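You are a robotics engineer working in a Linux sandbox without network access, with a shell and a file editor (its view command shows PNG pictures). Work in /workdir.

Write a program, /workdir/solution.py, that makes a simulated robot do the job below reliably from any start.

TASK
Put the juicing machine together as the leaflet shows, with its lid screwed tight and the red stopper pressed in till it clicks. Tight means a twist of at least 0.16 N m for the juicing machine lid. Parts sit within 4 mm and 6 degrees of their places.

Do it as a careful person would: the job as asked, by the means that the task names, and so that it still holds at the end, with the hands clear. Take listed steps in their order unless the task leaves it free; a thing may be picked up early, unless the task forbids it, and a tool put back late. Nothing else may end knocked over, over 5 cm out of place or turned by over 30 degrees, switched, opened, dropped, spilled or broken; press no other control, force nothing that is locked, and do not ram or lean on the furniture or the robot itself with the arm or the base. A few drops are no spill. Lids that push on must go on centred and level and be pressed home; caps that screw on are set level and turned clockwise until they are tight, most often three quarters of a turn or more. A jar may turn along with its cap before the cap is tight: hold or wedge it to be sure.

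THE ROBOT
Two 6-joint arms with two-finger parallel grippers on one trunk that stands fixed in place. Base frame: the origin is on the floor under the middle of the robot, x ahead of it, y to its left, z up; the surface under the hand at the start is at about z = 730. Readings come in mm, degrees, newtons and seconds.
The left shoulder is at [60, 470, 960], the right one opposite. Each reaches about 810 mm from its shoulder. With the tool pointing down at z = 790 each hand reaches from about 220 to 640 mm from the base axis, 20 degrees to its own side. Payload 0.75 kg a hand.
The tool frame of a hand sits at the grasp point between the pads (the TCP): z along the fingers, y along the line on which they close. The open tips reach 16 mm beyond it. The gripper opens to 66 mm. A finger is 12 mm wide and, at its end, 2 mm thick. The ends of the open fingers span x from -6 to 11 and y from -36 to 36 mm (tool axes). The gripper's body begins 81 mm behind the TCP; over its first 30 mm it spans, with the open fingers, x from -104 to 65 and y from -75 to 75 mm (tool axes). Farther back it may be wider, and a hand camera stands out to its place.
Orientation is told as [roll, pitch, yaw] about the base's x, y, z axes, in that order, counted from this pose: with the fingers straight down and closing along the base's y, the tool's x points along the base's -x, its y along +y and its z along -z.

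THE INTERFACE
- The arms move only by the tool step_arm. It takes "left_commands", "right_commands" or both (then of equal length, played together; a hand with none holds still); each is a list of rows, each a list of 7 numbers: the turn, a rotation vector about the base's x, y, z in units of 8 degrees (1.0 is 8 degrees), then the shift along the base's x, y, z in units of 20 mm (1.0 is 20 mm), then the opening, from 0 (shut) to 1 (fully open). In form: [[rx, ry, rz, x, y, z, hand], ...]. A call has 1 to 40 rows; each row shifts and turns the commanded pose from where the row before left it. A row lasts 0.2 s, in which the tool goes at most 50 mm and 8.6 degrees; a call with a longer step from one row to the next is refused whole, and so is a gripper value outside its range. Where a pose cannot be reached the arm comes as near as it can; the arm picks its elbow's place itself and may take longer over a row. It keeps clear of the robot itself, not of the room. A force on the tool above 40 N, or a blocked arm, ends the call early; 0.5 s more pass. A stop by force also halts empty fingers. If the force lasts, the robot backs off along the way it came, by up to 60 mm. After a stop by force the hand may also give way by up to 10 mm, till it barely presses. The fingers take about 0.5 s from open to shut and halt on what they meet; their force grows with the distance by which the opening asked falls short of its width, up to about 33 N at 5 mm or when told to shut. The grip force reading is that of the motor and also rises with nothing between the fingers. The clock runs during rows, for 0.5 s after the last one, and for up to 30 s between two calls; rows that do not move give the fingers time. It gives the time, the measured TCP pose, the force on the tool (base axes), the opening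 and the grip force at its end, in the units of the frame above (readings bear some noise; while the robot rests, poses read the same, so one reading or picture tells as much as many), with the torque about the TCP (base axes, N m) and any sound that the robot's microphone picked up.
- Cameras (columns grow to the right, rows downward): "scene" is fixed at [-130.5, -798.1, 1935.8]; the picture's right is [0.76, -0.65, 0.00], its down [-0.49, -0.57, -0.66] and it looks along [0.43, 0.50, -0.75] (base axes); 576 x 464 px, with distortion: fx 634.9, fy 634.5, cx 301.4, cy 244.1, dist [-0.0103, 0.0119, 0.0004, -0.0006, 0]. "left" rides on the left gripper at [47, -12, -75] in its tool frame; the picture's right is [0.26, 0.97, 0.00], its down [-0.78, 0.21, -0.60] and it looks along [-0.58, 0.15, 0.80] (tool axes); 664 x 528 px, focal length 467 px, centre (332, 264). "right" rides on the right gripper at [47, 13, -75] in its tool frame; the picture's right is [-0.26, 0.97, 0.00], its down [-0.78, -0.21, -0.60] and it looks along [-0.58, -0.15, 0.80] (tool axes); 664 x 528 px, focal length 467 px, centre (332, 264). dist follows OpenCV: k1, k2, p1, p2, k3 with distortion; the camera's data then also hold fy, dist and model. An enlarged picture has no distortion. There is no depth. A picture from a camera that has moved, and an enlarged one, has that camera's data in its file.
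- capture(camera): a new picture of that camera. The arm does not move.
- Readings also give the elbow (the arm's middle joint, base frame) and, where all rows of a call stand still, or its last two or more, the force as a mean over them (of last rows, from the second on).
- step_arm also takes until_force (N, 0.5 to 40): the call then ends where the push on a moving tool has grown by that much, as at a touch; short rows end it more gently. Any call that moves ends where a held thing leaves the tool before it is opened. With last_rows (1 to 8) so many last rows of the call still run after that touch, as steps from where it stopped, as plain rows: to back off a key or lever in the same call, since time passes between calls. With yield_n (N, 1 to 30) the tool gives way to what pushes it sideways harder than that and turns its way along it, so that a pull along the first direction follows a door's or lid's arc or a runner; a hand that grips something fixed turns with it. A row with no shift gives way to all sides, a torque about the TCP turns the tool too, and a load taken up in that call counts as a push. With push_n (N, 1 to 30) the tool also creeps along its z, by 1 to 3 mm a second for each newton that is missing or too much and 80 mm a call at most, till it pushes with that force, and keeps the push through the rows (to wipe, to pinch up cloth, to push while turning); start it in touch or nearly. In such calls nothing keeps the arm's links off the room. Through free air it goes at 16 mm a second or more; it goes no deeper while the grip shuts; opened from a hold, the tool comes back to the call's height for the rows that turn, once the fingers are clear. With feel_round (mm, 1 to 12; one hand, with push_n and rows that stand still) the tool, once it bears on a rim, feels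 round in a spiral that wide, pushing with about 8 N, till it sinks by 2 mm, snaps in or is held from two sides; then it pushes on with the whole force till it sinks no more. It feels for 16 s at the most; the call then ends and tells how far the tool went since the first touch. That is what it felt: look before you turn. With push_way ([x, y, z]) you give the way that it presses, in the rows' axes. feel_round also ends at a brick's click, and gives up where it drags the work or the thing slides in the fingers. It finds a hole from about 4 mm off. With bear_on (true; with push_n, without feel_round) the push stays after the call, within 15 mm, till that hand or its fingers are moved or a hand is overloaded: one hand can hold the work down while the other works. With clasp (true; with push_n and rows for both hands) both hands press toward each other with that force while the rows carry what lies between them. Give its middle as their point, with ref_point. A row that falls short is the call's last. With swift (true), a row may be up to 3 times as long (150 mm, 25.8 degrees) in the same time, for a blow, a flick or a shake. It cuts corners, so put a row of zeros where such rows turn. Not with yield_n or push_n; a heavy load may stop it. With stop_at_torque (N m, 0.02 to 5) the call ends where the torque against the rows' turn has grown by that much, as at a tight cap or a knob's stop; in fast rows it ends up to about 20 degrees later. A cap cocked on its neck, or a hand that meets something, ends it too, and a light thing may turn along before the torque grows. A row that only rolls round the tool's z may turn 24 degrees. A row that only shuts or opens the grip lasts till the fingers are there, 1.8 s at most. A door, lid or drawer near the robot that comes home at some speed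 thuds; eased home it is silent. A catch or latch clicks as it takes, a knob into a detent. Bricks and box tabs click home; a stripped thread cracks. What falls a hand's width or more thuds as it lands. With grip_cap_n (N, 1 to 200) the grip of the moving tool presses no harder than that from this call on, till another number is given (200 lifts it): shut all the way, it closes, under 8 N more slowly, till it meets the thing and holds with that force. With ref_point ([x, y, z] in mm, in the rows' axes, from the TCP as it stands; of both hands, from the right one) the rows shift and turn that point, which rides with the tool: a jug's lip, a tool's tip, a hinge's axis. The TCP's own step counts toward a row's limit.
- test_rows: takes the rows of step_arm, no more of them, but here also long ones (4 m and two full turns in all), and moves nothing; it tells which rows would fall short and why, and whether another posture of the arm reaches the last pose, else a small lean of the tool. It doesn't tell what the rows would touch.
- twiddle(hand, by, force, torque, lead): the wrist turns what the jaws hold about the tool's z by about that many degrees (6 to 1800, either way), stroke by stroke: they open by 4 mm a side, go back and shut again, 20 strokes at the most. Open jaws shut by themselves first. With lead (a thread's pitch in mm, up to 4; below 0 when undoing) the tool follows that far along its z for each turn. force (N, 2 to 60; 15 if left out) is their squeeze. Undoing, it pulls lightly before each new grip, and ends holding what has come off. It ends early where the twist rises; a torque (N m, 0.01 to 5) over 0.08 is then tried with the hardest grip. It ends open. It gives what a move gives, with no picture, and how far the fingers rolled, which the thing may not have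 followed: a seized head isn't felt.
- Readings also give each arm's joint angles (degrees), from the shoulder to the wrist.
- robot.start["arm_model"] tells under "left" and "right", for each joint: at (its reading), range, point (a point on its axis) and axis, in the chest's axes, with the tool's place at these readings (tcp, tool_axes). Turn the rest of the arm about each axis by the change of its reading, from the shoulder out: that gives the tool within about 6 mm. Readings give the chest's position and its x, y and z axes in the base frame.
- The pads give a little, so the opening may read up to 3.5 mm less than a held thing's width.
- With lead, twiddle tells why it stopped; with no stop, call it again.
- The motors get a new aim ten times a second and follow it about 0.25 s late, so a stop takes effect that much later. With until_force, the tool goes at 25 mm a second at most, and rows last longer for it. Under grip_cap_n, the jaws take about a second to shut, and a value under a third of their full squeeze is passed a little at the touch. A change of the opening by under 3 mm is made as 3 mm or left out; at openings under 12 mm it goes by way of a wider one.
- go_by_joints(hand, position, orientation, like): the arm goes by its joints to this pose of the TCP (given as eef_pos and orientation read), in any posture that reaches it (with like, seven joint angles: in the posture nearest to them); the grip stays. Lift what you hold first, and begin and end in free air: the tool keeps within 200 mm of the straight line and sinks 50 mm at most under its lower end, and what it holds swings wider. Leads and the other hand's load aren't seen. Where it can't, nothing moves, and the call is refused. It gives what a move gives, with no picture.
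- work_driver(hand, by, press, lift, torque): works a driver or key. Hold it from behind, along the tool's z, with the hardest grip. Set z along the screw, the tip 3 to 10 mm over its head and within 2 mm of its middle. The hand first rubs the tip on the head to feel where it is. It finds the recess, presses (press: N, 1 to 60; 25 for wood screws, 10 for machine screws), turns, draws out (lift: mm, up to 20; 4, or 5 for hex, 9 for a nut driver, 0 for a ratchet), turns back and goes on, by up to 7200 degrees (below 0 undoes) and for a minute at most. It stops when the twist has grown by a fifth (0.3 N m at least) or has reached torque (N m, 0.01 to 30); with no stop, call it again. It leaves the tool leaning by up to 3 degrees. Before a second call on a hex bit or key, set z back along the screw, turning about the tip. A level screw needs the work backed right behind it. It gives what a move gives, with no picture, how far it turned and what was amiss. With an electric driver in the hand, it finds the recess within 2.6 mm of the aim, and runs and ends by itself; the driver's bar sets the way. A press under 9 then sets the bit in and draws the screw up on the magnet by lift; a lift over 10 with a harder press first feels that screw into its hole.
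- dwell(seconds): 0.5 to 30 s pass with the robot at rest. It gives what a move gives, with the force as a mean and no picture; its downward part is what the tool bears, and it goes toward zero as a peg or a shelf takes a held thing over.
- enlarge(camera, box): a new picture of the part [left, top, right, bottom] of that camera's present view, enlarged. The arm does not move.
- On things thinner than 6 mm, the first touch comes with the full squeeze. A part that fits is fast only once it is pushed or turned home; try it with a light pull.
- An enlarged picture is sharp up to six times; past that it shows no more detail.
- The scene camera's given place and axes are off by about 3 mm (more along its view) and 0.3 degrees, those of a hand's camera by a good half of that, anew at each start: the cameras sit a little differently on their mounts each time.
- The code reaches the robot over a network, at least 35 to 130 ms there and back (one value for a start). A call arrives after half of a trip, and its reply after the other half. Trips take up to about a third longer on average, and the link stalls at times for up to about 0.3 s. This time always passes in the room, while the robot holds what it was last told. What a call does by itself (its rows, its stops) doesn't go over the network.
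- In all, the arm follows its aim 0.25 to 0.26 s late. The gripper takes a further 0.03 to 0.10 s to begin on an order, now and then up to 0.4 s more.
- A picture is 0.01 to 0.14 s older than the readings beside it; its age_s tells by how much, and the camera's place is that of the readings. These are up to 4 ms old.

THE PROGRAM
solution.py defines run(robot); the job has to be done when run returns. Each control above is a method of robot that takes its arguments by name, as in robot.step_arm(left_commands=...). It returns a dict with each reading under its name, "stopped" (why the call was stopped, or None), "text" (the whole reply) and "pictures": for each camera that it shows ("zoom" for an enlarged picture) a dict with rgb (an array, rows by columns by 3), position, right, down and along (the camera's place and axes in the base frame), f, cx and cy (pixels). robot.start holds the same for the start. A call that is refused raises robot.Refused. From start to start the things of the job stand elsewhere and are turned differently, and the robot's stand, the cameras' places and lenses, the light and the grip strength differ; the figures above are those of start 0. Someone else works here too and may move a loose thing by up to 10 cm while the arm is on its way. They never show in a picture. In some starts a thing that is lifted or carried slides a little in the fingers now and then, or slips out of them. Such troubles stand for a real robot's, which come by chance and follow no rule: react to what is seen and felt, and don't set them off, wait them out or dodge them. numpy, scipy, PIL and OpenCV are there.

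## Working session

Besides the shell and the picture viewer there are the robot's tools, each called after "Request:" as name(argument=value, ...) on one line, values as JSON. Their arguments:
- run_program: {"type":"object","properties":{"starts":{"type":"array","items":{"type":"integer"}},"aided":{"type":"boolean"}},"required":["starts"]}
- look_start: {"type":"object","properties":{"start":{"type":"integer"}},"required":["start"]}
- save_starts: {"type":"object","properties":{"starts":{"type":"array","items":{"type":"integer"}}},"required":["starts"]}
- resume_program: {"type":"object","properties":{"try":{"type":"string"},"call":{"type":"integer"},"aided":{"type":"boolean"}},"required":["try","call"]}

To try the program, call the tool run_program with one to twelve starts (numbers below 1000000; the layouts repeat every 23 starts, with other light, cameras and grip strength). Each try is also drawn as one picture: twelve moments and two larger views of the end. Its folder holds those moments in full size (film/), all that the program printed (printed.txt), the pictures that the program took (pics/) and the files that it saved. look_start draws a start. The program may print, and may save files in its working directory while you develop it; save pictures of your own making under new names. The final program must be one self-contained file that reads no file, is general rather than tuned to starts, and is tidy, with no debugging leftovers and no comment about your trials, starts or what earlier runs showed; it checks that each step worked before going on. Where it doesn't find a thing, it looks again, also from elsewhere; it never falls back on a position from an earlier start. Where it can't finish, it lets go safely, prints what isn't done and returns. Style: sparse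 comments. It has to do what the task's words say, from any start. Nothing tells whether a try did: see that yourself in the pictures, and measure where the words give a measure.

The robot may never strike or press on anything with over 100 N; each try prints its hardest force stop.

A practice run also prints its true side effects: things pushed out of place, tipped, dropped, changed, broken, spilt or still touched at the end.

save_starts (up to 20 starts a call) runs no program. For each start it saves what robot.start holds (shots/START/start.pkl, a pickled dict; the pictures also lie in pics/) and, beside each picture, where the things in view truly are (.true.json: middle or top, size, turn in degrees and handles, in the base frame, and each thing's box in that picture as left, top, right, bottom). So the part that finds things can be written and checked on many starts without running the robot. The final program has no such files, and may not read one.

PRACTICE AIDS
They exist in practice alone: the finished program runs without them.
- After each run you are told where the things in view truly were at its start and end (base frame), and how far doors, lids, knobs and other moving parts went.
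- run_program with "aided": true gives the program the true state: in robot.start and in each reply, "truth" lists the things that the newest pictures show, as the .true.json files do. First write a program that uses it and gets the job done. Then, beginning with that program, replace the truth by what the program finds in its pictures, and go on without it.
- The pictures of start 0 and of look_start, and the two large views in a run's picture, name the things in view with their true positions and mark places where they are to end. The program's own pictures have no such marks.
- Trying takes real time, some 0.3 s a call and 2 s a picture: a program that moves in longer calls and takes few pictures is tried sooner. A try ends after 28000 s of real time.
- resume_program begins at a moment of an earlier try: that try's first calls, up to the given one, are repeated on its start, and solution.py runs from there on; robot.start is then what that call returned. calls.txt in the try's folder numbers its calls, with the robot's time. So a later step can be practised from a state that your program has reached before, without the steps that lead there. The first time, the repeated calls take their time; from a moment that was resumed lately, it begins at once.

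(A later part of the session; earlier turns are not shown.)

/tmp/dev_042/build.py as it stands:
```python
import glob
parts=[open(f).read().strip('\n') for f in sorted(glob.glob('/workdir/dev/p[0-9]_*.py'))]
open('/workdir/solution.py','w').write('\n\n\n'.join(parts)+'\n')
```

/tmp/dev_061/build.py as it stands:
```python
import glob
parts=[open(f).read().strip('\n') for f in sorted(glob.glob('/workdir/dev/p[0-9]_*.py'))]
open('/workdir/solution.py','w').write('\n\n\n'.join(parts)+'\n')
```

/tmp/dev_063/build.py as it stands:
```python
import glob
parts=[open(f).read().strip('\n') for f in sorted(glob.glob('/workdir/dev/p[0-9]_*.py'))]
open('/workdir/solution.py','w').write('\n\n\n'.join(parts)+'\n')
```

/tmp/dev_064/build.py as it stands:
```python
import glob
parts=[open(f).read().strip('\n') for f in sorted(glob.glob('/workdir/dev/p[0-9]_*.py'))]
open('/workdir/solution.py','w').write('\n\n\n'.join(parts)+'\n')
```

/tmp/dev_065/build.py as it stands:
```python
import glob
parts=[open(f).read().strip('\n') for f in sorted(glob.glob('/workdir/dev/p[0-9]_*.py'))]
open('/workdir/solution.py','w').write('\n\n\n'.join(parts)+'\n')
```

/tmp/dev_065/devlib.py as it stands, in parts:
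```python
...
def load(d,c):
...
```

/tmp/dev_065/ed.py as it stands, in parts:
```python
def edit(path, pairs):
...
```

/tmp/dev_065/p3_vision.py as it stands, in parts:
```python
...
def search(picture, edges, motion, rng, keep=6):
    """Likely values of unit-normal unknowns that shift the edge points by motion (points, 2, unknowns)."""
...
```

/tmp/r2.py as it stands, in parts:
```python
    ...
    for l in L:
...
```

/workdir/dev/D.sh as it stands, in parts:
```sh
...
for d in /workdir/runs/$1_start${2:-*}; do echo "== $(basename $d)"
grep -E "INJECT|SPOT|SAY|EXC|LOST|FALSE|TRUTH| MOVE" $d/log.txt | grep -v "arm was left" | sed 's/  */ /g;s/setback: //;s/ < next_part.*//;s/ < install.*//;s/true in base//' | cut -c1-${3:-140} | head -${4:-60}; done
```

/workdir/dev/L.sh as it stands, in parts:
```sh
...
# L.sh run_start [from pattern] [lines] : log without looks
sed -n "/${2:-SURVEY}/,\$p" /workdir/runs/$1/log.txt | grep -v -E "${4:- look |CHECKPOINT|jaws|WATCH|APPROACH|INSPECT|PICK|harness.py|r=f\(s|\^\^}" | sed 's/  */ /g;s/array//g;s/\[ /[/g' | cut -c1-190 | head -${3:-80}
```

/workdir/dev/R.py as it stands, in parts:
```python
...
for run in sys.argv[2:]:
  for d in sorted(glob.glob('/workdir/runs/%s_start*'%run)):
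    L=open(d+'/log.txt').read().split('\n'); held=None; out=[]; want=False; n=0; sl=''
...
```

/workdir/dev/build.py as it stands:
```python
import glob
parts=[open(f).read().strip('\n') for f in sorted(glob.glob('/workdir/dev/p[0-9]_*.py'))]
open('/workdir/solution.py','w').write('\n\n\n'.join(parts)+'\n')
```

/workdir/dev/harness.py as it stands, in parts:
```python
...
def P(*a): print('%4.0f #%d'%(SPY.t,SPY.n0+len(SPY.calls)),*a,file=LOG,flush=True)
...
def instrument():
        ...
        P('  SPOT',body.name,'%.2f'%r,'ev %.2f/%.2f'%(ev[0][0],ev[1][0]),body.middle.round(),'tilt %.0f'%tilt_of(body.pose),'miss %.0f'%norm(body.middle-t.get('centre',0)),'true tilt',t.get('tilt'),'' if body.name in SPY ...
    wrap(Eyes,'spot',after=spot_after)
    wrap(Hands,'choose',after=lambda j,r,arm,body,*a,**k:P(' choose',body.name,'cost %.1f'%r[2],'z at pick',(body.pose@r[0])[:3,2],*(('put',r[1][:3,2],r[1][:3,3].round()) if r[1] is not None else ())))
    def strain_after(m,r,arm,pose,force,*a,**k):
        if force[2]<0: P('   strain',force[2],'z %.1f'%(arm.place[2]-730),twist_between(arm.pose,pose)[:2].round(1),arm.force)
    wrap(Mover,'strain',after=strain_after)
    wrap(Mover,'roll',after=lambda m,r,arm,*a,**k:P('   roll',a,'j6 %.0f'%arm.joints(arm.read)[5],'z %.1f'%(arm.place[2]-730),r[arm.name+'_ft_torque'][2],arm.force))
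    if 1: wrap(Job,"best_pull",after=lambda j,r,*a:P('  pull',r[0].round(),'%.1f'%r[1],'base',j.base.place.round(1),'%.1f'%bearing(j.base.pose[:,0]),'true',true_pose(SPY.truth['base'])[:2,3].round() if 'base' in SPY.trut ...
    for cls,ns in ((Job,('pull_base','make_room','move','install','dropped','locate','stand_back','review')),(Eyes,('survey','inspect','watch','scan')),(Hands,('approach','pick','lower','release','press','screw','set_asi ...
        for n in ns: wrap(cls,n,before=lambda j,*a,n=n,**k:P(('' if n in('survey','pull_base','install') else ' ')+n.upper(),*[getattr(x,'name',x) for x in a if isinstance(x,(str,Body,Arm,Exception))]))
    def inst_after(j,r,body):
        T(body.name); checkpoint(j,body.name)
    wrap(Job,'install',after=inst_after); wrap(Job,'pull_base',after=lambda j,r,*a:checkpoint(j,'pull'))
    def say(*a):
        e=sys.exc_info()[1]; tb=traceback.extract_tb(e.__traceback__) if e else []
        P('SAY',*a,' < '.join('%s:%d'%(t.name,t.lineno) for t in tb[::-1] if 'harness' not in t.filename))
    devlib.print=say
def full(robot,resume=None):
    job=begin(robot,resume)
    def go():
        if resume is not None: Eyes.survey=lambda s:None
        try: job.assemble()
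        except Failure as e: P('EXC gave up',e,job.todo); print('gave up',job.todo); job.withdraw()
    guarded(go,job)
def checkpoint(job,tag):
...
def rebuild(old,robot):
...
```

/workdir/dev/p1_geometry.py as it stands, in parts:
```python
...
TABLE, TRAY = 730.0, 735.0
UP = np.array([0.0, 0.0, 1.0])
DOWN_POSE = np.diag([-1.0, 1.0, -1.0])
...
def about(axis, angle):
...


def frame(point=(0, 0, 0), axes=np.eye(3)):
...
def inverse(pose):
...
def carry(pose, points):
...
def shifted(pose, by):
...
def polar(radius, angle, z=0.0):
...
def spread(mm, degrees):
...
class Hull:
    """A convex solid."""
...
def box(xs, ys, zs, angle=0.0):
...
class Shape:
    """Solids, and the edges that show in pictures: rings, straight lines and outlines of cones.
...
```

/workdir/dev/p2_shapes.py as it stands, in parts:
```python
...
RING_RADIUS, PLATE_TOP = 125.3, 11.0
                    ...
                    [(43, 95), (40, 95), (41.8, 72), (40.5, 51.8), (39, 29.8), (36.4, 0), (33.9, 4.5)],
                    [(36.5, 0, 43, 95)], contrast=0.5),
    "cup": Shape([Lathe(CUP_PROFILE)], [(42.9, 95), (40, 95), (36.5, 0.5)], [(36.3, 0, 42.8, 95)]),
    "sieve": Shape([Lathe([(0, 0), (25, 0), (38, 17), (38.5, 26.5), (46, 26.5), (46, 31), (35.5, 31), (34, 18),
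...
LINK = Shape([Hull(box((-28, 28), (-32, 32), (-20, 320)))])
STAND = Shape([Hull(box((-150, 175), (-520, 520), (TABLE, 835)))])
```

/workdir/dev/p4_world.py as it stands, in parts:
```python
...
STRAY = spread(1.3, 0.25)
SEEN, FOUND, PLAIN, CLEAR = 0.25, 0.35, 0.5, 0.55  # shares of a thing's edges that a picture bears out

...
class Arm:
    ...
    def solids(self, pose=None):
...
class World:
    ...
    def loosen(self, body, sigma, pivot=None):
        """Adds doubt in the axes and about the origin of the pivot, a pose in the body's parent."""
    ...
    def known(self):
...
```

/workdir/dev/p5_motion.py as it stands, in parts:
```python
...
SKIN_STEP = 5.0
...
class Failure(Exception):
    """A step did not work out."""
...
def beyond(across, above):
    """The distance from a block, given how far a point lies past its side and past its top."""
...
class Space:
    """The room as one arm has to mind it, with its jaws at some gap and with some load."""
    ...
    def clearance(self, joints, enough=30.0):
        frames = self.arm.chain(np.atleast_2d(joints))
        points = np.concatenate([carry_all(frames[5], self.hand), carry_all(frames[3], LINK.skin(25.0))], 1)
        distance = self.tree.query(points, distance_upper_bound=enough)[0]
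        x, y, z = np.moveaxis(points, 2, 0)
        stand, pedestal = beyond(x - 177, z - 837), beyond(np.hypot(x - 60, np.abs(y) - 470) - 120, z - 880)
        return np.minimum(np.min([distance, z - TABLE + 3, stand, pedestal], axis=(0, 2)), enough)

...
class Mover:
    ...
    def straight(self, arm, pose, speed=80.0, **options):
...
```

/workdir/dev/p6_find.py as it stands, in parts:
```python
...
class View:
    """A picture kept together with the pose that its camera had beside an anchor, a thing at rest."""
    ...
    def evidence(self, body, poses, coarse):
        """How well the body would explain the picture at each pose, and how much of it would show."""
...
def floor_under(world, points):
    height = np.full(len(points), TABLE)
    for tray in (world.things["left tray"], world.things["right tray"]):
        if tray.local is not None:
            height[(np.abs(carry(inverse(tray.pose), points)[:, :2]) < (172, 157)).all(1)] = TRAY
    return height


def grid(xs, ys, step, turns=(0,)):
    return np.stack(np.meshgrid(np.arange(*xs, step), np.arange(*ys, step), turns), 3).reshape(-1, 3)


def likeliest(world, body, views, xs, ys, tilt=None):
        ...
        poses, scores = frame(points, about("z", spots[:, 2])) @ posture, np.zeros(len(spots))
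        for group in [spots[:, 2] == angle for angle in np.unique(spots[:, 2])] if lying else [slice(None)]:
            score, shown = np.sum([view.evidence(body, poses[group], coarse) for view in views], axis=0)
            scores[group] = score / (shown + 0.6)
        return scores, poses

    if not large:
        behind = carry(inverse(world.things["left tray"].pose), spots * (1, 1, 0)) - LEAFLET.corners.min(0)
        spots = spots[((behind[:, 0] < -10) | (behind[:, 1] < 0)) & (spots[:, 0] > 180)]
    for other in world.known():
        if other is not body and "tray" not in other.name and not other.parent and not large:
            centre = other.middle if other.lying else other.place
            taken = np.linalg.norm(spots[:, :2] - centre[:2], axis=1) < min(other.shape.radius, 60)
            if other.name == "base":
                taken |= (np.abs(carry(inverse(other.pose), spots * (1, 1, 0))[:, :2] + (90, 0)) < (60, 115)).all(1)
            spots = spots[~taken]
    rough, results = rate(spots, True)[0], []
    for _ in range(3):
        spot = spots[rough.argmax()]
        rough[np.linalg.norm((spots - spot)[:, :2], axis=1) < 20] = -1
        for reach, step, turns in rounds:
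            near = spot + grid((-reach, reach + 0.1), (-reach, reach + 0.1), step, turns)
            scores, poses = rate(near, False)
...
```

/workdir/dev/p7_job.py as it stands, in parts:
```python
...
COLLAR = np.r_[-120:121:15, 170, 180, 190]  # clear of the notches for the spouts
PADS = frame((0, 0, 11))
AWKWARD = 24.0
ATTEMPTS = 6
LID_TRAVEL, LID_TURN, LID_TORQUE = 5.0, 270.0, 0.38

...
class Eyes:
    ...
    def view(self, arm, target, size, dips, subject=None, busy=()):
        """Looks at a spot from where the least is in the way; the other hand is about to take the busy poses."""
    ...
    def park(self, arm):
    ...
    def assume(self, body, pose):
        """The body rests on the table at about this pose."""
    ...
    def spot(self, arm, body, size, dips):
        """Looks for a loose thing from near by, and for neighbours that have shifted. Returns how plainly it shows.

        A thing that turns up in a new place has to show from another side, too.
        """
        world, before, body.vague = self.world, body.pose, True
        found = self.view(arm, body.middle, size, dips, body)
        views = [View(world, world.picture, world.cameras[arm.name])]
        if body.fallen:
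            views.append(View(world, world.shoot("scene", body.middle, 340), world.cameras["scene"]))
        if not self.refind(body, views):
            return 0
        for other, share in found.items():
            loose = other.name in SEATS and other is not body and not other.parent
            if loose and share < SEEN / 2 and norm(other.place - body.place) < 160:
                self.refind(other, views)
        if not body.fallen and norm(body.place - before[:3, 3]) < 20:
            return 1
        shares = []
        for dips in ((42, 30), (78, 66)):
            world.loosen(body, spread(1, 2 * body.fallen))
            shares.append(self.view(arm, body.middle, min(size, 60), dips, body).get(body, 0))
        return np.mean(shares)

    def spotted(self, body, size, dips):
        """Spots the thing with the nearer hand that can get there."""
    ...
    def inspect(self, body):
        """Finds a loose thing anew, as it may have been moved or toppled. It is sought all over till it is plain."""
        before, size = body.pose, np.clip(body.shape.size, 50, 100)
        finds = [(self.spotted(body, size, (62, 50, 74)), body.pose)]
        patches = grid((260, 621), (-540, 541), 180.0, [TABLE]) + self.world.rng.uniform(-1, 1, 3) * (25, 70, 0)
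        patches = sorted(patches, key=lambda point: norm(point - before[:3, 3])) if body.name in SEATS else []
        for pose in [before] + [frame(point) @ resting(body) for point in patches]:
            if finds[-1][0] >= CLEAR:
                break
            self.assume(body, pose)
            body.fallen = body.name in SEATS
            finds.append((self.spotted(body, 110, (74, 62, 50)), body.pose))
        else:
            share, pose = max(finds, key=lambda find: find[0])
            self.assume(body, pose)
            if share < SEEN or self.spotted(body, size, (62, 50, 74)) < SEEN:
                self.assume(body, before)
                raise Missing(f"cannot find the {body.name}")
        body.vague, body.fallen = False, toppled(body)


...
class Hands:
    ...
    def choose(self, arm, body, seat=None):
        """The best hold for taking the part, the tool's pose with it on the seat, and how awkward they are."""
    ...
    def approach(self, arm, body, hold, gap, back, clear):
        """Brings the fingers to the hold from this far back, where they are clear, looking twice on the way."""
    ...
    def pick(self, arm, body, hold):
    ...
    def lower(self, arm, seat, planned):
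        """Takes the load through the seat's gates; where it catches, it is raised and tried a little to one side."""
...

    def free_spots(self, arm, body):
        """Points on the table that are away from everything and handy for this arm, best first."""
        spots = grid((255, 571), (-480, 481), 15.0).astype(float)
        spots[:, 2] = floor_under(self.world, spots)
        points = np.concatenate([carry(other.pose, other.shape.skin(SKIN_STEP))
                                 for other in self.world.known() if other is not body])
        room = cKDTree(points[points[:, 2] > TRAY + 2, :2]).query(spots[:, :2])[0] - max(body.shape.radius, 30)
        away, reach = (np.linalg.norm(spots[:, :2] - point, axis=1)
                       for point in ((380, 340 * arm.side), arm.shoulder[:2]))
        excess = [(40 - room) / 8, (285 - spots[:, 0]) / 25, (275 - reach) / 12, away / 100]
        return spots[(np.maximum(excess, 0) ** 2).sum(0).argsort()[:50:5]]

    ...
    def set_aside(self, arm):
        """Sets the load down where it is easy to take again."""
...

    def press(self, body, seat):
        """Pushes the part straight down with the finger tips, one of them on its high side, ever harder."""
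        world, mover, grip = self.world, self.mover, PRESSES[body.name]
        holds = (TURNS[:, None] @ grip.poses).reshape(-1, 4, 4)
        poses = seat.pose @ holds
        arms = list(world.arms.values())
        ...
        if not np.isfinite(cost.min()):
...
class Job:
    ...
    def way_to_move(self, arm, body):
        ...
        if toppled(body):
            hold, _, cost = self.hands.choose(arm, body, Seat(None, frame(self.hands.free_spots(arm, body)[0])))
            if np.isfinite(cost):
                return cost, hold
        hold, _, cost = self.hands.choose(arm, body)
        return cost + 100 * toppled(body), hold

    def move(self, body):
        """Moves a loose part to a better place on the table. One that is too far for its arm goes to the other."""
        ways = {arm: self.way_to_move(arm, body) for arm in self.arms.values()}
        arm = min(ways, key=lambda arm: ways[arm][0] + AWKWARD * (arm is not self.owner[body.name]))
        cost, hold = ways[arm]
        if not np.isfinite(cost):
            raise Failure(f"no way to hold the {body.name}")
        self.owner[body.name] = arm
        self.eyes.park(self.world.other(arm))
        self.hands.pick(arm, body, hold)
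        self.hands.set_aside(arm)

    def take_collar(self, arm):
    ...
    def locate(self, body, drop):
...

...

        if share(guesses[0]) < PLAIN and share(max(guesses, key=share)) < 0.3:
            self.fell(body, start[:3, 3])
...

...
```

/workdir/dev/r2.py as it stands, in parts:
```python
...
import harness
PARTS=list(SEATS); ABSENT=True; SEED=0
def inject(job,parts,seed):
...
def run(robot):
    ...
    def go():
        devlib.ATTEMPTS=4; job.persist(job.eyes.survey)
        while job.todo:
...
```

View /tmp/m.png

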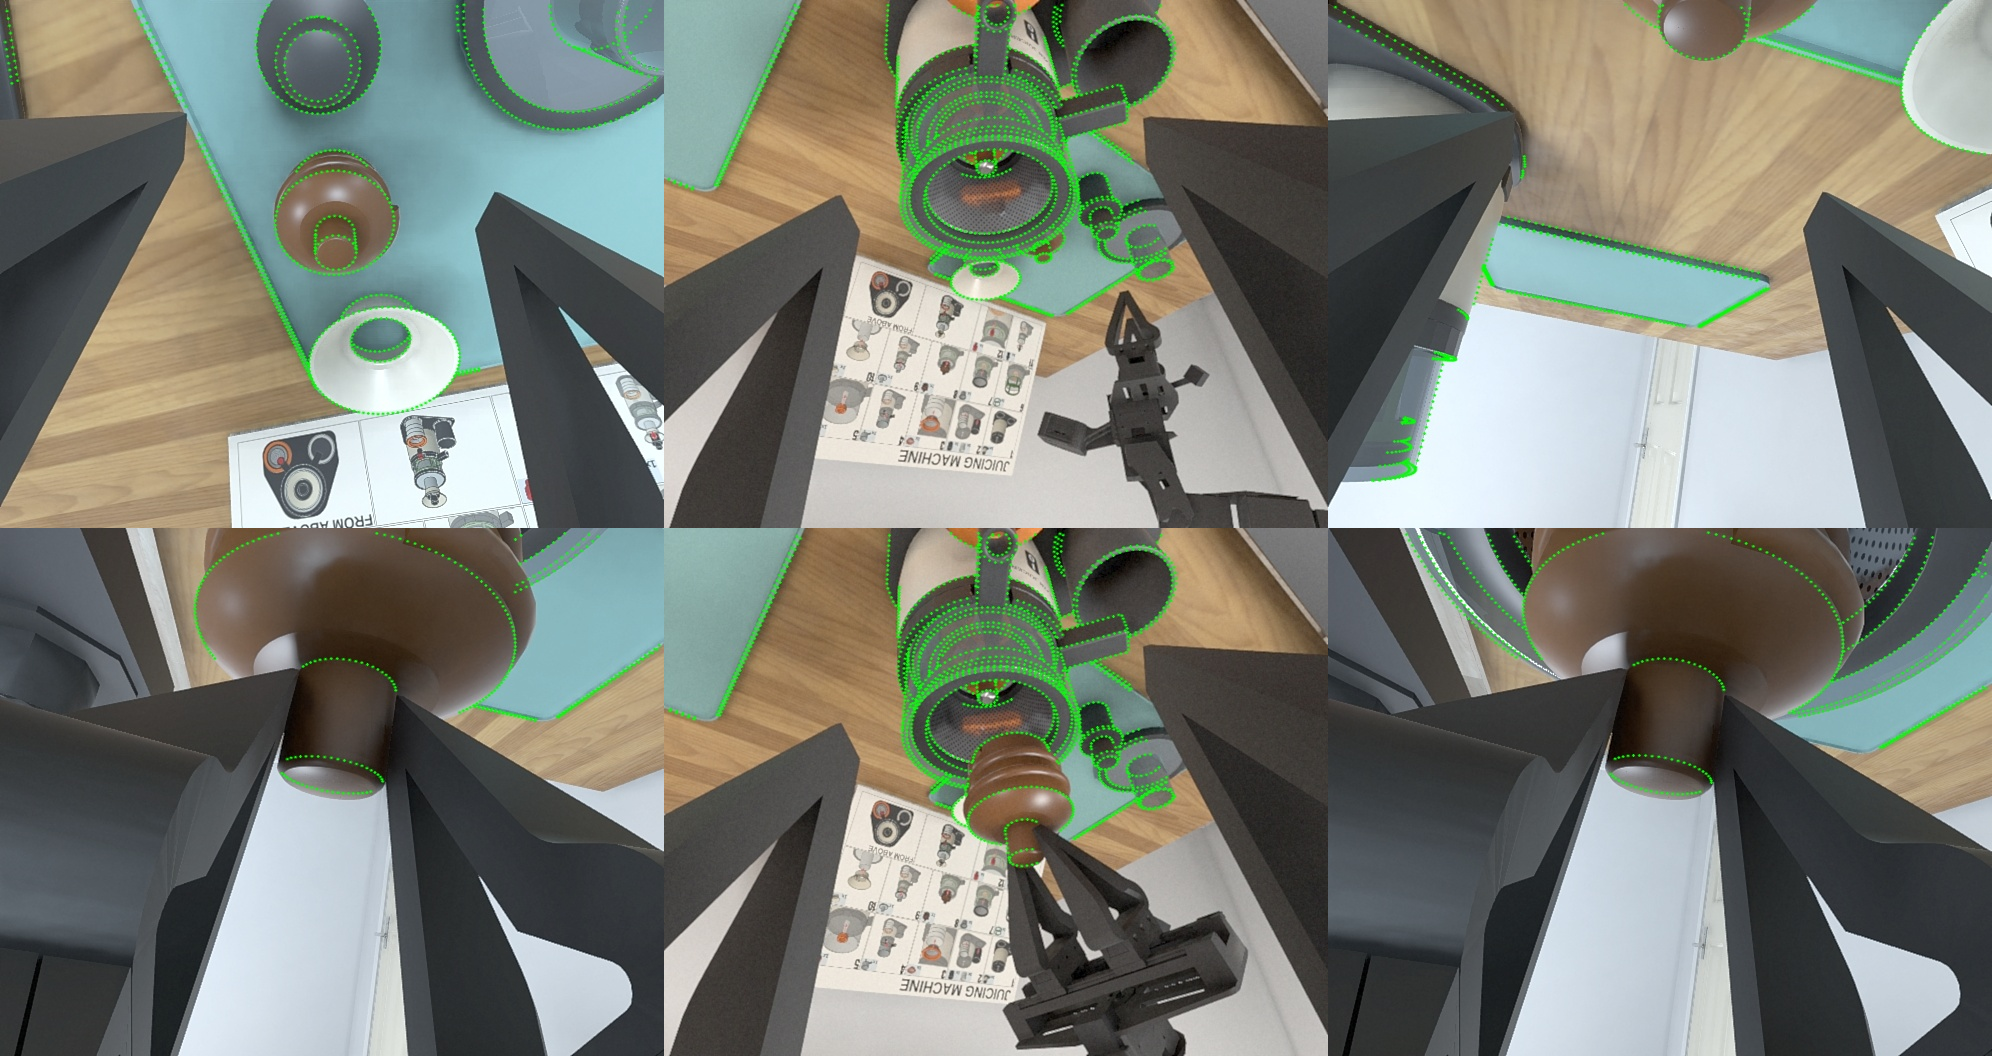

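```bash
cd /workdir/dev; python3 - <<'E'
from ed import *
edit('p2_shapes.py',[('[(36.3, 0, 42.8, 95)]','[(36.5, 0, 43, 95)]')])
edit('p4_world.py',[('SEEN, FOUND, PLAIN, CLEAR = 0.25, 0.35, 0.5, 0.55 ','SEEN, FOUND, PLAIN = 0.25, 0.35, 0.5 ')])
edit('p6_find.py',[('''            height[(np.abs(carry(inverse(tray.pose), points)[:, :2]) < (172, 157)).all(1)] = TRAY
''','''            height[(np.abs(carry(inverse(tray.pose), points)[:, :2]) < (172, 157)).all(1)] = TRAY
    base = world.things["base"]
    if base.local is not None:
        planes = base.shape.solids[0].planes
        level = carry(inverse(base.pose), points) * (1, 1, 0) + UP
        height[(level @ planes[:, :3].T + planes[:, 3] < 0).all(1)] = TABLE + PLATE_TOP
'''),
('''        if other is not body and "tray" not in other.name and not other.parent and not large:''','''        if other is not body and "tray" not in other.name and not large:'''),
('''            if other.name == "base":
''','''            if other.name == "base" and not body.fallen:
''')])
edit('p7_job.py',[('''        shares = []
        for dips in ((42, 30), (78, 66)):
            world.loosen(body, spread(1, 2 * body.fallen))
            shares.append(self.view(arm, body.middle, min(size, 60), dips, body).get(body, 0))
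        return np.mean(shares)
''','''        signs = []
        for dips in ((42, 30), (78, 66)):
            world.loosen(body, spread(1, 2 * body.fallen))
            share = self.view(arm, body.middle, min(size, 60), dips, body).get(body, 0)
            score, shown = View(world, world.picture, world.cameras[arm.name]).evidence(body, body.pose[None], False)
            signs += [share, 1.1 * score[0] / (shown[0] + 0.1)]
        return np.mean(signs)
'''),
('''        A thing that turns up in a new place has to show from another side, too.''','''        A thing that turns up in a new place is judged from two more sides.'''),
('if finds[-1][0] >= CLEAR:','if finds[-1][0] >= PLAIN:'),
('if share < SEEN or self.spotted(body, size, (62, 50, 74)) < SEEN:','if share < FOUND or self.spotted(body, size, (62, 50, 74)) < FOUND:'),
('share(max(guesses, key=share)) < 0.3:','share(max(guesses, key=share)) * body.shape.contrast < 0.3:'),
('''        points = np.concatenate([carry(other.pose, other.shape.skin(SKIN_STEP))
                                 for other in self.world.known() if other is not body])
        room = cKDTree(points[points[:, 2] > TRAY + 2, :2]).query(spots[:, :2])[0] - max(body.shape.radius, 30)
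''','''        room = cKDTree(self.clutter(body, TRAY + 2)[:, :2]).query(spots[:, :2])[0] - max(body.shape.radius, 30)
'''),
('''    def free_spots(self, arm, body):''','''    def clutter(self, body, height):
        """Points all over the other things, above this height."""
        points = np.concatenate([carry(other.pose, other.shape.skin(SKIN_STEP))
                                 for other in self.world.known() if other is not body])
        return points[points[:, 2] > height]

    def free_spots(self, arm, body):'''),
('''    def press(self, body, seat):''','''    def promise(self, body, step):
        """How hard the part would be to take after sliding by this step; infinite if it would meet something."""
        rest, skin = body.pose, carry(body.pose, body.shape.skin(8.0))
        swept = skin + np.linspace(0.2, 1, 12)[:, None, None] * step
        room = cKDTree(self.clutter(body, skin[:, 2].min() + 3)).query(swept, distance_upper_bound=60)[0]
        room = np.minimum(room, swept[..., 0] - STAND_FRONT).min(1)
        if room.min() < 4:
            return np.inf
        body.local = shifted(rest, step)
        cost = min(self.choose(arm, body)[2] for arm in self.world.arms.values())
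        body.local = rest
        return min(cost, 90) - min(room[-1], 60) / 2

    def plan_shove(self, body, gap):
        """The arm, its pose behind the part, and the step by which to push."""
        world, corners, plans = self.world, carry(body.pose, body.shape.corners), []
        spaces = {arm: [Space(world, arm, [world.other(arm)] + ignored, gap) for ignored in ([], [body])]
                  for arm in world.arms.values()}
        for angle in range(0, 360, 20):
            way, axes = polar(1, angle), about("z", angle) @ SHOVES
            behind = ((body.middle - corners) @ way).max() + np.array([12, 20, 30])
            poses = frame(body.middle - behind[:, None, None] * way - 11 * axes[:, :, 2], axes).reshape(-1, 4, 4)
            promise = self.promise(body, SHOVE * way)
            for arm, (before, after) in spaces.items() if np.isfinite(promise) else ():
                cost = before.cost(poses, shifted(poses, UP * 40))
                cost += after.cost(*(shifted(poses, way * length) for length in (SHOVE / 2, SHOVE + 20)))
                plans.append((cost.min() + promise, arm, poses[cost.argmin()], way))
        cost, *plan = min(plans, key=lambda plan: plan[0], default=[np.inf])
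        if not np.isfinite(cost):
            raise Failure(f"no way to hold or push the {body.name}")
        return plan

    def shove(self, body):
        """Slides a part that cannot be gripped along the table, to where it can."""
        gap = body.shape.radius / 2
        arm, pose, way = self.plan_shove(body, gap)
        self.eyes.park(self.world.other(arm))
        self.approach(arm, body, inverse(body.pose) @ pose, gap, UP, body.shape.size + 10)
        self.mover.straight(arm, shifted(arm.pose, way * (SHOVE + 15)), 25, until_force=15)
        self.mover.straight(arm, shifted(arm.pose, UP * 50 - way * 10), 50)
        self.eyes.assume(body, shifted(body.pose, way * SHOVE))
        body.fallen = True

    def press(self, body, seat):'''),
('''        if not np.isfinite(cost):
            raise Failure(f"no way to hold the {body.name}")
        self.owner[body.name] = arm
        self.eyes.park(self.world.other(arm))
        self.hands.pick(arm, body, hold)
        self.hands.set_aside(arm)
''','''        if np.isfinite(cost):
            self.owner[body.name] = arm
            self.eyes.park(self.world.other(arm))
            self.hands.pick(arm, body, hold)
            self.hands.set_aside(arm)
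        elif body.parent:
            raise Failure(f"no way to hold the {body.name}")
        else:
            self.hands.shove(body)
'''),
('''PADS = frame((0, 0, 11))
''','''PADS = frame((0, 0, 11))
SHOVE = 70.0
SHOVES = (about("y", range(-40, 41, 20))[:, None] @ DOWN_POSE @ about("z", (0, 180))).reshape(-1, 3, 3)
''')])
edit('p2_shapes.py',[('STAND = Shape([Hull(box((-150, 175), (-520, 520), (TABLE, 835)))])','STAND_FRONT, STAND_TOP = 177.0, 837.0\nSTAND = Shape([Hull(box((-150, STAND_FRONT), (-520, 520), (TABLE, STAND_TOP)), -2.0)])')])
edit('p5_motion.py',[('''        stand, pedestal = beyond(x - 177, z - 837), beyond(np.hypot(x - 60, np.abs(y) - 470) - 120, z - 880)
''','''        stand = beyond(x - STAND_FRONT, z - STAND_TOP)
        pedestal = beyond(np.hypot(x - 60, np.abs(y) - 470) - 120, z - 880)
''')])
edit('p6_find.py',[('(spots[:, 0] > 180)','(spots[:, 0] > STAND_FRONT)')])
edit('harness.py',[("'press','screw','set_aside')","'press','screw','set_aside','shove')")])
edit('r2.py',[("ABSENT=True","ABSENT=False"),("    def go():\n","""    class Lost(Exception): pass
    _li=Job.look_into
    def li(j,b):
        try: _li(j,b); P('IN SEAT',b.name)
        except Failure:
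            if not ABSENT: raise Lost()
            raise
    Job.look_into=li
    def go():
"""),("except Failure as e:\n                n=","except (Failure,Lost) as e:\n                n="),("ATTEMPTS=4","ATTEMPTS=5")])
E
cd ..; python3 dev/build.py; cat > /tmp/t_shove.py <<'E'
import sys; sys.path.insert(0,'/workdir/dev')
from harness import *
import harness,devlib
n,old=pickle.load(open('/workdir/runs/070_start1/ck_end.pkl','rb'))
job=rebuild(old,None); b=job.things['cup']; print(b.middle,b.pose[:3,2])
t=time.time(); arm,pose,way=job.hands.plan_shove(b,21); print(arm.name,pose.round(2),way,time.time()-t)
for a in range(0,360,20): print(a,'%.0f'%job.hands.promise(b,polar(70,a)),end='; ')
print(floor_under(job.world,np.array([[330,38,0.],[260,100,0],[260,200,0],[550,-300,0]])))
E
python3 /tmp/t_shove.py
```

```text
[ 282.38 -162.39  770.08] [-0.98 -0.18  0.06]
right [[  0.17   0.98   0.   294.68]
 [  0.98  -0.17   0.   -92.61]
 [  0.     0.    -1.   781.08]
 [  0.     0.     0.     1.  ]] [-0.17 -0.98  0.  ] 1.911503791809082
0 inf; 20 inf; 40 87; 60 inf; 80 inf; 100 inf; 120 inf; 140 inf; 160 inf; 180 inf; 200 inf; 220 inf; 240 82; 260 73; 280 75; 300 79; 320 88; 340 inf; [741. 741. 730. 735.]
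```

```bash
cd /workdir; cp dev/r2.py solution.py
```

```text
(no output)
```

Request:
run_program(starts=[1,2,3,4,5,6,7,8], aided=true)

```text
start 1: the program ran to its end; ended at 286 s after 192 calls; force stops 0; side effects: none; picture: runs/071_start1/film.png
truly, at the start (base frame, mm): juicing machine base middle [575.0, 52.0, 823.0], turned -84.0 degrees; pulp cup middle [532.0, -383.0, 782.0], turned -91.0 degrees; juice beaker middle [534.0, -183.0, 782.0], turned -91.0 degrees; froth sieve middle [448.0, -282.0, 750.0], turned -91.0 degrees; juicing bowl middle [614.0, 450.0, 777.0], turned -87.0 degrees; shaft seal middle [267.0, -129.0, 740.0], turned 99.0 degrees; wiper cage middle [659.0, -209.0, 766.0], turned -91.0 degrees; strainer basket middle [652.0, -373.0, 772.0], turned -3.0 degrees; juicing auger middle [526.0, 290.0, 775.0], turned -87.0 degrees; feed hopper middle [651.0, 296.0, 757.0], turned -87.0 degrees; food pusher middle [422.0, 304.0, 780.0], turned -87.0 degrees; juicing machine lid middle [448.0, 449.0, 775.0], turned -87.0 degrees; spout stopper middle [371.0, -379.0, 744.0], turned 179.0 degrees; juicing machine fittings tray middle [558.0, -283.0, 734.0], turned -91.0 degrees; juicing machine parts tray middle [543.0, 381.0, 734.0], turned -87.0 degrees
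truly, at the end (base frame, mm): juicing machine base middle [655.0, 17.0, 823.0], turned -85.0 degrees; pulp cup middle [532.0, -383.0, 782.0], turned -91.0 degrees; juice beaker middle [534.0, -183.0, 782.0], turned -91.0 degrees; froth sieve middle [448.0, -282.0, 750.0], turned -91.0 degrees; juicing bowl middle [614.0, 450.0, 777.0], turned -87.0 degrees; wiper cage middle [659.0, -209.0, 766.0], turned -91.0 degrees; strainer basket middle [652.0, -373.0, 772.0], turned -3.0 degrees; juicing auger middle [526.0, 290.0, 775.0], turned -87.0 degrees; feed hopper middle [651.0, 296.0, 757.0], turned -87.0 degrees; food pusher middle [422.0, 304.0, 780.0], turned -87.0 degrees; juicing machine lid middle [448.0, 449.0, 775.0], turned -87.0 degrees; spout stopper middle [371.0, -379.0, 744.0], turned 179.0 degrees; juicing machine parts tray middle [543.0, 381.0, 734.0], turned -87.0 degrees; juicing machine fittings tray middle [558.0, -283.0, 734.0], turned -91.0 degrees

start 2: the program ran to its end; ended at 2260 s after 1643 calls; force stops 0; side effects: none; picture: runs/071_start2/film.png
truly, at the start (base frame, mm): juicing machine base middle [553.0, 98.0, 823.0], turned -92.0 degrees; pulp cup middle [538.0, -353.0, 782.0], turned -82.0 degrees; juice beaker middle [511.0, -155.0, 782.0], turned -82.0 degrees; froth sieve middle [440.0, -265.0, 750.0], turned -82.0 degrees; juicing bowl middle [607.0, 502.0, 777.0], turned -92.0 degrees; shaft seal middle [297.0, -203.0, 740.0], turned -174.0 degrees; wiper cage middle [638.0, -163.0, 766.0], turned -82.0 degrees; strainer basket middle [689.0, -335.0, 772.0], turned -69.0 degrees; juicing auger middle [505.0, 350.0, 775.0], turned -92.0 degrees; feed hopper middle [630.0, 346.0, 757.0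], turned -92.0 degrees; food pusher middle [403.0, 374.0, 780.0], turned -92.0 degrees; juicing machine lid middle [441.0, 516.0, 775.0], turned -92.0 degrees; spout stopper middle [293.0, -292.0, 741.0], turned 140.0 degrees; juicing machine fittings tray middle [549.0, -250.0, 734.0], turned -82.0 degrees
truly, at the end (base frame, mm): juicing machine base middle [331.0, 43.0, 823.0], turned -93.0 degrees; pulp cup middle [271.0, 117.0, 789.0], turned 18.0 degrees; juice beaker middle [263.0, -24.0, 788.0], turned -149.0 degrees; froth sieve middle [264.0, -24.0, 825.0], turned -24.0 degrees; juicing bowl middle [352.0, 42.0, 912.0], turned -92.0 degrees; strainer basket middle [371.0, 41.0, 912.0], turned 112.0 degrees; juicing auger middle [371.0, 41.0, 929.0], turned 142.0 degrees; feed hopper middle [690.0, 232.0, 752.0], turned -124.0 degrees; food pusher middle [403.0, 374.0, 780.0], turned -92.0 degrees; juicing machine lid middle [600.0, 277.0, 778.0], turned -68.0 degrees; spout stopper middle [278.0, -18.0, 898.0], turned 58.0 degrees; juicing machine fittings tray middle [546.0, -251.0, 734.0], turned -83.0 degrees

start 3: the program ran to its end; ended at 2286 s after 1695 calls; force stops 0; side effects: slow stopper on the floor; slow auger was dropped, not set down; slow pusher was dropped, not set down; slow cup was dropped, not set down; slow strainer was dropped, not set down; picture: runs/071_start3/film.png
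truly, at the start (base frame, mm): juicing machine base middle [529.0, -62.0, 823.0], turned -88.0 degrees; pulp cup middle [470.0, -465.0, 782.0], turned -90.0 degrees; juice beaker middle [470.0, -265.0, 782.0], turned -90.0 degrees; froth sieve middle [385.0, -365.0, 750.0], turned -90.0 degrees; juicing bowl middle [562.0, 375.0, 777.0], turned -86.0 degrees; shaft seal middle [252.0, -454.0, 740.0], turned -86.0 degrees; wiper cage middle [595.0, -290.0, 766.0], turned -90.0 degrees; strainer basket middle [618.0, -467.0, 772.0], turned 33.0 degrees; juicing auger middle [477.0, 213.0, 775.0], turned -86.0 degrees; feed hopper middle [602.0, 222.0, 757.0], turned -86.0 degrees; food pusher middle [373.0, 225.0, 780.0], turned -86.0 degrees; juicing machine lid middle [396.0, 370.0, 775.0], turned -86.0 degrees; spout stopper middle [269.0, -251.0, 741.0], turned -76.0 degrees; juicing machine fittings tray middle [495.0, -365.0, 734.0], turned -90.0 degrees; juicing machine parts tray middle [493.0, 304.0, 734.0], turned -86.0 degrees
truly, at the end (base frame, mm): juicing machine base middle [324.0, -44.0, 823.0], turned -95.0 degrees; pulp cup middle [266.0, 32.0, 789.0], turned -19.0 degrees; juice beaker middle [253.0, -109.0, 788.0], turned -147.0 degrees; froth sieve middle [253.0, -108.0, 825.0], turned -163.0 degrees; juicing bowl middle [345.0, -45.0, 912.0], turned -97.0 degrees; juicing auger middle [380.0, 118.0, 776.0], turned 179.0 degrees; feed hopper middle [364.0, -49.0, 1031.0], turned -150.0 degrees; food pusher middle [364.0, -48.0, 1022.0], turned -150.0 degrees; juicing machine lid middle [363.0, -48.0, 985.0], turned -162.0 degrees

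start 4: the program ran to its end; ended at 1903 s after 1378 calls; force stops 3, the hardest at 48 N; side effects: slow cup was dropped, not set down; slow lid was dropped, not set down; slow auger was dropped, not set down; picture: runs/071_start4/film.png
truly, at the start (base frame, mm): juicing machine base middle [500.0, 47.0, 823.0], turned -85.0 degrees; pulp cup middle [523.0, -427.0, 782.0], turned -90.0 degrees; juice beaker middle [522.0, -227.0, 782.0], turned -90.0 degrees; froth sieve middle [437.0, -327.0, 750.0], turned -90.0 degrees; juicing bowl middle [613.0, 438.0, 777.0], turned -89.0 degrees; shaft seal middle [260.0, -98.0, 740.0], turned -55.0 degrees; wiper cage middle [647.0, -251.0, 766.0], turned -90.0 degrees; strainer basket middle [647.0, -401.0, 772.0], turned -90.0 degrees; juicing auger middle [520.0, 280.0, 775.0], turned -89.0 degrees; feed hopper middle [645.0, 283.0, 757.0], turned -89.0 degrees; food pusher middle [391.0, 307.0, 780.0], turned -123.0 degrees; juicing machine lid middle [446.0, 441.0, 775.0], turned -89.0 degrees; spout stopper middle [512.0, -313.0, 746.0], turned -86.0 degrees; juicing machine fittings tray middle [547.0, -327.0, 734.0], turned -90.0 degrees
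truly, at the end (base frame, mm): juicing machine base middle [336.0, 36.0, 823.0], turned -89.0 degrees; pulp cup middle [235.0, -142.0, 769.0], turned 147.0 degrees; juice beaker middle [273.0, -36.0, 788.0], turned -39.0 degrees; froth sieve middle [273.0, -35.0, 825.0], turned 118.0 degrees; juicing bowl middle [358.0, 37.0, 912.0], turned -91.0 degrees; feed hopper middle [392.0, 178.0, 757.0], turned -45.0 degrees; food pusher middle [391.0, 307.0, 780.0], turned -123.0 degrees; juicing machine lid middle [376.0, 36.0, 985.0], turned 32.0 degrees; spout stopper middle [284.0, -24.0, 898.0], turned -18.0 degrees; juicing machine fittings tray middle [547.0, -327.0, 734.0], turned -90.0 degrees

start 5: the program ran to its end; ended at 1477 s after 1176 calls; force stops 0; side effects: slow cup was dropped, not set down; slow bowl was dropped, not set down; slow lid was dropped, not set down; picture: runs/071_start5/film.png
truly, at the start (base frame, mm): juicing machine base middle [503.0, 58.0, 823.0], turned -90.0 degrees; pulp cup middle [520.0, -365.0, 782.0], turned -90.0 degrees; juice beaker middle [520.0, -165.0, 782.0], turned -90.0 degrees; froth sieve middle [401.0, -317.0, 750.0], turned -71.0 degrees; juicing bowl middle [618.0, 463.0, 777.0], turned -96.0 degrees; shaft seal middle [544.0, -287.0, 744.0], turned -76.0 degrees; wiper cage middle [645.0, -190.0, 766.0], turned -90.0 degrees; strainer basket middle [645.0, -340.0, 772.0], turned -90.0 degrees; juicing auger middle [506.0, 318.0, 775.0], turned -96.0 degrees; feed hopper middle [631.0, 305.0, 757.0], turned -96.0 degrees; food pusher middle [406.0, 349.0, 780.0], turned -96.0 degrees; juicing machine lid middle [454.0, 488.0, 775.0], turned -96.0 degrees; spout stopper middle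 [302.0, -183.0, 741.0], turned 169.0 degrees; juicing machine fittings tray middle [545.0, -265.0, 734.0], turned -90.0 degrees; juicing machine parts tray middle [538.0, 405.0, 734.0], turned -96.0 degrees
truly, at the end (base frame, mm): juicing machine base middle [332.0, 42.0, 823.0], turned -95.0 degrees; pulp cup middle [274.0, 121.0, 789.0], turned 97.0 degrees; juice beaker middle [260.0, -21.0, 788.0], turned 177.0 degrees; froth sieve middle [261.0, -21.0, 825.0], turned 46.0 degrees; juicing bowl middle [352.0, 42.0, 912.0], turned -98.0 degrees; feed hopper middle [372.0, 39.0, 1031.0], turned 150.0 degrees; food pusher middle [372.0, 39.0, 1022.0], turned 137.0 degrees; juicing machine lid middle [371.0, 39.0, 985.0], turned -75.0 degrees; spout stopper middle [273.0, -11.0, 898.0], turned -130.0 degrees; juicing machine fittings tray middle [545.0, -265.0, 734.0], turned -90.0 degrees

start 6: the program ran to its end; ended at 1685 s after 1299 calls; force stops 0; side effects: none; picture: runs/071_start6/film.png
truly, at the start (base frame, mm): juicing machine base middle [521.0, -64.0, 823.0], turned -88.0 degrees; pulp cup middle [481.0, -474.0, 782.0], turned -90.0 degrees; juice beaker middle [480.0, -274.0, 782.0], turned -90.0 degrees; froth sieve middle [276.0, -512.0, 745.0], turned 80.0 degrees; juicing bowl middle [567.0, 355.0, 777.0], turned -93.0 degrees; shaft seal middle [228.0, -327.0, 740.0], turned -78.0 degrees; wiper cage middle [605.0, -298.0, 766.0], turned -90.0 degrees; strainer basket middle [633.0, -469.0, 772.0], turned 145.0 degrees; juicing auger middle [463.0, 205.0, 775.0], turned -93.0 degrees; feed hopper middle [588.0, 198.0, 757.0], turned -93.0 degrees; food pusher middle [361.0, 230.0, 780.0], turned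 -93.0 degrees; juicing machine lid middle [402.0, 371.0, 775.0], turned -93.0 degrees; spout stopper middle [376.0, -449.0, 746.0], turned -78.0 degrees; juicing machine fittings tray middle [505.0, -374.0, 734.0], turned -90.0 degrees; juicing machine parts tray middle [490.0, 293.0, 734.0], turned -93.0 degrees
truly, at the end (base frame, mm): juicing machine base middle [331.0, -42.0, 823.0], turned -92.0 degrees; pulp cup middle [270.0, 34.0, 789.0], turned -65.0 degrees; juice beaker middle [264.0, -110.0, 788.0], turned 107.0 degrees; froth sieve middle [265.0, -109.0, 825.0], turned -122.0 degrees; juicing bowl middle [352.0, -42.0, 912.0], turned -95.0 degrees; juicing machine lid middle [370.0, -44.0, 985.0], turned -163.0 degrees; spout stopper middle [275.0, -98.0, 898.0], turned -52.0 degrees; juicing machine fittings tray middle [505.0, -374.0, 734.0], turned -90.0 degrees

start 7: the program ran to its end; ended at 1654 s after 1237 calls; force stops 0; side effects: none; picture: runs/071_start7/film.png
truly, at the start (base frame, mm): juicing machine base middle [507.0, 45.0, 823.0], turned -88.0 degrees; pulp cup middle [518.0, -380.0, 782.0], turned -94.0 degrees; juice beaker middle [531.0, -181.0, 782.0], turned -94.0 degrees; froth sieve middle [300.0, -164.0, 745.0], turned -30.0 degrees; juicing bowl middle [614.0, 420.0, 777.0], turned -94.0 degrees; shaft seal middle [448.0, -180.0, 744.0], turned 92.0 degrees; wiper cage middle [654.0, -214.0, 766.0], turned -94.0 degrees; strainer basket middle [645.0, -363.0, 772.0], turned -94.0 degrees; juicing auger middle [507.0, 272.0, 775.0], turned -94.0 degrees; feed hopper middle [632.0, 263.0, 757.0], turned -94.0 degrees; food pusher middle [414.0, 312.0, 780.0], turned -11.0 degrees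; juicing machine lid middle [449.0, 439.0, 775.0], turned -94.0 degrees; spout stopper middle [423.0, -415.0, 746.0], turned 22.0 degrees; juicing machine fittings tray middle [550.0, -282.0, 734.0], turned -94.0 degrees; juicing machine parts tray middle [535.0, 360.0, 734.0], turned -94.0 degrees
truly, at the end (base frame, mm): juicing machine base middle [326.0, 45.0, 823.0], turned -93.0 degrees; pulp cup middle [266.0, 121.0, 789.0], turned -30.0 degrees; juice beaker middle [380.0, -99.0, 776.0], turned 68.0 degrees; froth sieve middle [295.0, -162.0, 745.0], turned -30.0 degrees; juicing bowl middle [347.0, 45.0, 912.0], turned -95.0 degrees; shaft seal middle [443.0, -135.0, 744.0], turned 91.0 degrees; wiper cage middle [567.0, -65.0, 761.0], turned -90.0 degrees; juicing auger middle [618.0, 149.0, 770.0], turned 139.0 degrees; feed hopper middle [597.0, 192.0, 779.0], turned -143.0 degrees; food pusher middle [414.0, 312.0, 780.0], turned -11.0 degrees; juicing machine lid middle [365.0, 43.0, 985.0], turned -8.0 degrees; spout stopper middle [270.0, -11.0, 898.0], turned 126.0 degrees; juicing machine fittings tray middle [550.0, -282.0, 734.0], turned -94.0 degrees

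start 8: the program ran to its end; ended at 630 s after 491 calls; force stops 0; side effects: none; picture: runs/071_start8/film.png
truly, at the start (base frame, mm): juicing machine base middle [486.0, -56.0, 823.0], turned -87.0 degrees; pulp cup middle [492.0, -472.0, 782.0], turned -87.0 degrees; juice beaker middle [480.0, -272.0, 782.0], turned -87.0 degrees; froth sieve middle [401.0, -377.0, 750.0], turned -87.0 degrees; juicing bowl middle [569.0, 331.0, 777.0], turned -90.0 degrees; shaft seal middle [379.0, -268.0, 744.0], turned -87.0 degrees; wiper cage middle [606.0, -290.0, 766.0], turned -87.0 degrees; strainer basket middle [615.0, -439.0, 772.0], turned -87.0 degrees; juicing auger middle [473.0, 175.0, 775.0], turned -90.0 degrees; feed hopper middle [598.0, 175.0, 757.0], turned -90.0 degrees; food pusher middle [349.0, 202.0, 780.0], turned -119.0 degrees; juicing machine lid middle [403.0, 338.0, 775.0], turned -90.0 degrees; spout stopper middle [267.0, -266.0, 741.0], turned 88.0 degrees; juicing machine parts tray middle [495.0, 265.0, 734.0], turned -90.0 degrees; juicing machine fittings tray middle [511.0, -371.0, 734.0], turned -87.0 degrees
truly, at the end (base frame, mm): juicing machine base middle [324.0, -42.0, 823.0], turned -96.0 degrees; pulp cup middle [267.0, 38.0, 789.0], turned 109.0 degrees; juice beaker middle [252.0, -107.0, 789.0], turned 102.0 degrees; froth sieve middle [285.0, -233.0, 754.0], turned 43.0 degrees; juicing bowl middle [568.0, 93.0, 780.0], turned -143.0 degrees; shaft seal middle [379.0, -268.0, 744.0], turned -87.0 degrees; wiper cage middle [606.0, -290.0, 766.0], turned -87.0 degrees; strainer basket middle [615.0, -440.0, 772.0], turned -87.0 degrees; juicing auger middle [473.0, 175.0, 775.0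], turned -90.0 degrees; feed hopper middle [610.0, 238.0, 773.0], turned -69.0 degrees; food pusher middle [349.0, 202.0, 780.0], turned -119.0 degrees; juicing machine lid middle [403.0, 338.0, 775.0], turned -90.0 degrees; spout stopper middle [280.0, -286.0, 741.0], turned -3.0 degrees
```

```bash
cd /workdir; python3 dev/build.py; cat > dev/D.py <<'E'
"""D.py run : one line for each injected drop"""
import sys,glob,re
for d in sorted(glob.glob('/workdir/runs/%s_start*'%sys.argv[1])):
    print('==',d.split('/')[-1]); line=''
    for l in open(d+'/log.txt'):
        w=l.split()
        if len(w)<3: continue
        if w[2]=='INJECT': line+='%s %s z%s a%s:'%(w[1],w[3],re.findall(r'(\d+)\.\]',l)[0],w[-1])
        elif w[2]=='SPOT':
            miss=int(re.search(r'miss (\d+)',l).group(1)); line+=' %s%s'%('T' if miss<25 else 'f',w[4][1:])+('/%s'%re.search(r'true tilt (\S+)',l).group(1) if miss<25 else '')
        elif w[2] in('MOVE','SHOVE'): line+=' '+w[2].lower()
        elif w[2]=='IN': line+=' INSEAT'
        elif w[2]=='SAY' and 'arm was left' not in l: line+=' ['+re.sub(r' \w+:\d+.*|the |setback: |;.*','',' '.join(w[3:]))[:34]+']'
        elif w[2] in('TRUTH','LOST','EXC'):
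            out=re.sub(r'( \S+| \[[^\]]*\])\1+',r'\1*',line)
            print(' ',out[:230],'=>',w[2] if w[2]!='TRUTH' else 'ok',re.sub(r' +',' ',' '.join(w[3:]))[:90].replace('true in base','') if w[2]!='TRUTH' else re.search(r'z \[ *(\d+)',l).group(1)); line=''
E
python3 dev/D.py 071
```

```text
== 071_start1
   move [base is not where it was] [cannot find base]* => LOST cup  [-194.9 -387.8] z [ 5. 100.] tilt 0 yaw -6 [532.0, -383.0, 782.0]
   [cannot find base]* => LOST beaker  [-175.5 -188.7] z [ 5. 100.] tilt 0 yaw -6 [534.0, -183.0, 782.0]
   [cannot find base]* => LOST bowl  [-40.6 434.9] z [ 5. 90.] tilt 0 yaw -2 [614.0, 450.0, 777.0]
== 071_start2
  #88 cup z920 a467: T.70/0 => ok 11
  #161 beaker z907 a85: T.58/13 => ok 11
  #232 sieve z828 a259: T.73/0 => ok 80
  #307 bowl z999 a387: T.41/0 T.42/0 T.41/0 T.10/0 f.03 f0.03 T.42/0 => ok 140
  #478 seal z925 a158: T.69/180 move T.54/90 move [lost hold or sight of seal] T.56/90 move T.68/35 => ok 140
  #691 cage z1055 a180: T.62/9 => ok 145
  #786 strainer z954 a324: T.63/74 => ok 145
   [auger is not where it was] T.49/0 T.51/0#879 auger z946 a249: T.45/12 T.05/12 T.20/12 T.42/12 T.11/12 f.06 f.39 f0.02* f.06 f.13 f.02 f0.04 T.48/12 => ok 159
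  #1076 lid z1054 a155: T.37/120 T.35/120 T.36/120 T.37/120 T.36/120 move shove [no way to hold or push lid] T.36/120 T.37/120* T.24/120 f0.02 f.03 f.01 f0.01 T.36/120 move shove [no way to hold or push lid] T.36/120* T.37/120 T.24/ => LOST lid  [218.9 247.8] z [-55. 150.] tilt 120 yaw 25 [600.0, 277.0, 778.0]
  #1550 stopper z878 a168: T.83/180 move => ok 152
== 071_start3
  #78 cup z1065 a333: T.55/91 move T.51/0 => ok 11
  #184 beaker z900 a151: T.42/5* T.41/5 T.42/5 f.01 f0.02 f.09 f.12 f0.01 f0.02 f.06 T.43/5 => ok 11
  #370 sieve z888 a102: T.66/7 => ok 80
  #443 bowl z998 a349: T.37/18 T.38/18* T.37/18* => ok 140Traceback (most recent call last):
  File "/workdir/dev/D.py", line 16, in <module>
    print(' ',out[:230],'=>',w[2] if w[2]!='TRUTH' else 'ok',re.sub(r' +',' ',' '.join(w[3:]))[:90].replace('true in base','') if w[2]!='TRUTH' else re.search(r'z \[ *(\d+)',l).group(1)); line=''
                                                                                                                                                     ^^^^^^^^^^^^^^^^^^^^^^^^^^^^^^^^^
AttributeError: 'NoneType' object has no attribute 'group'
```

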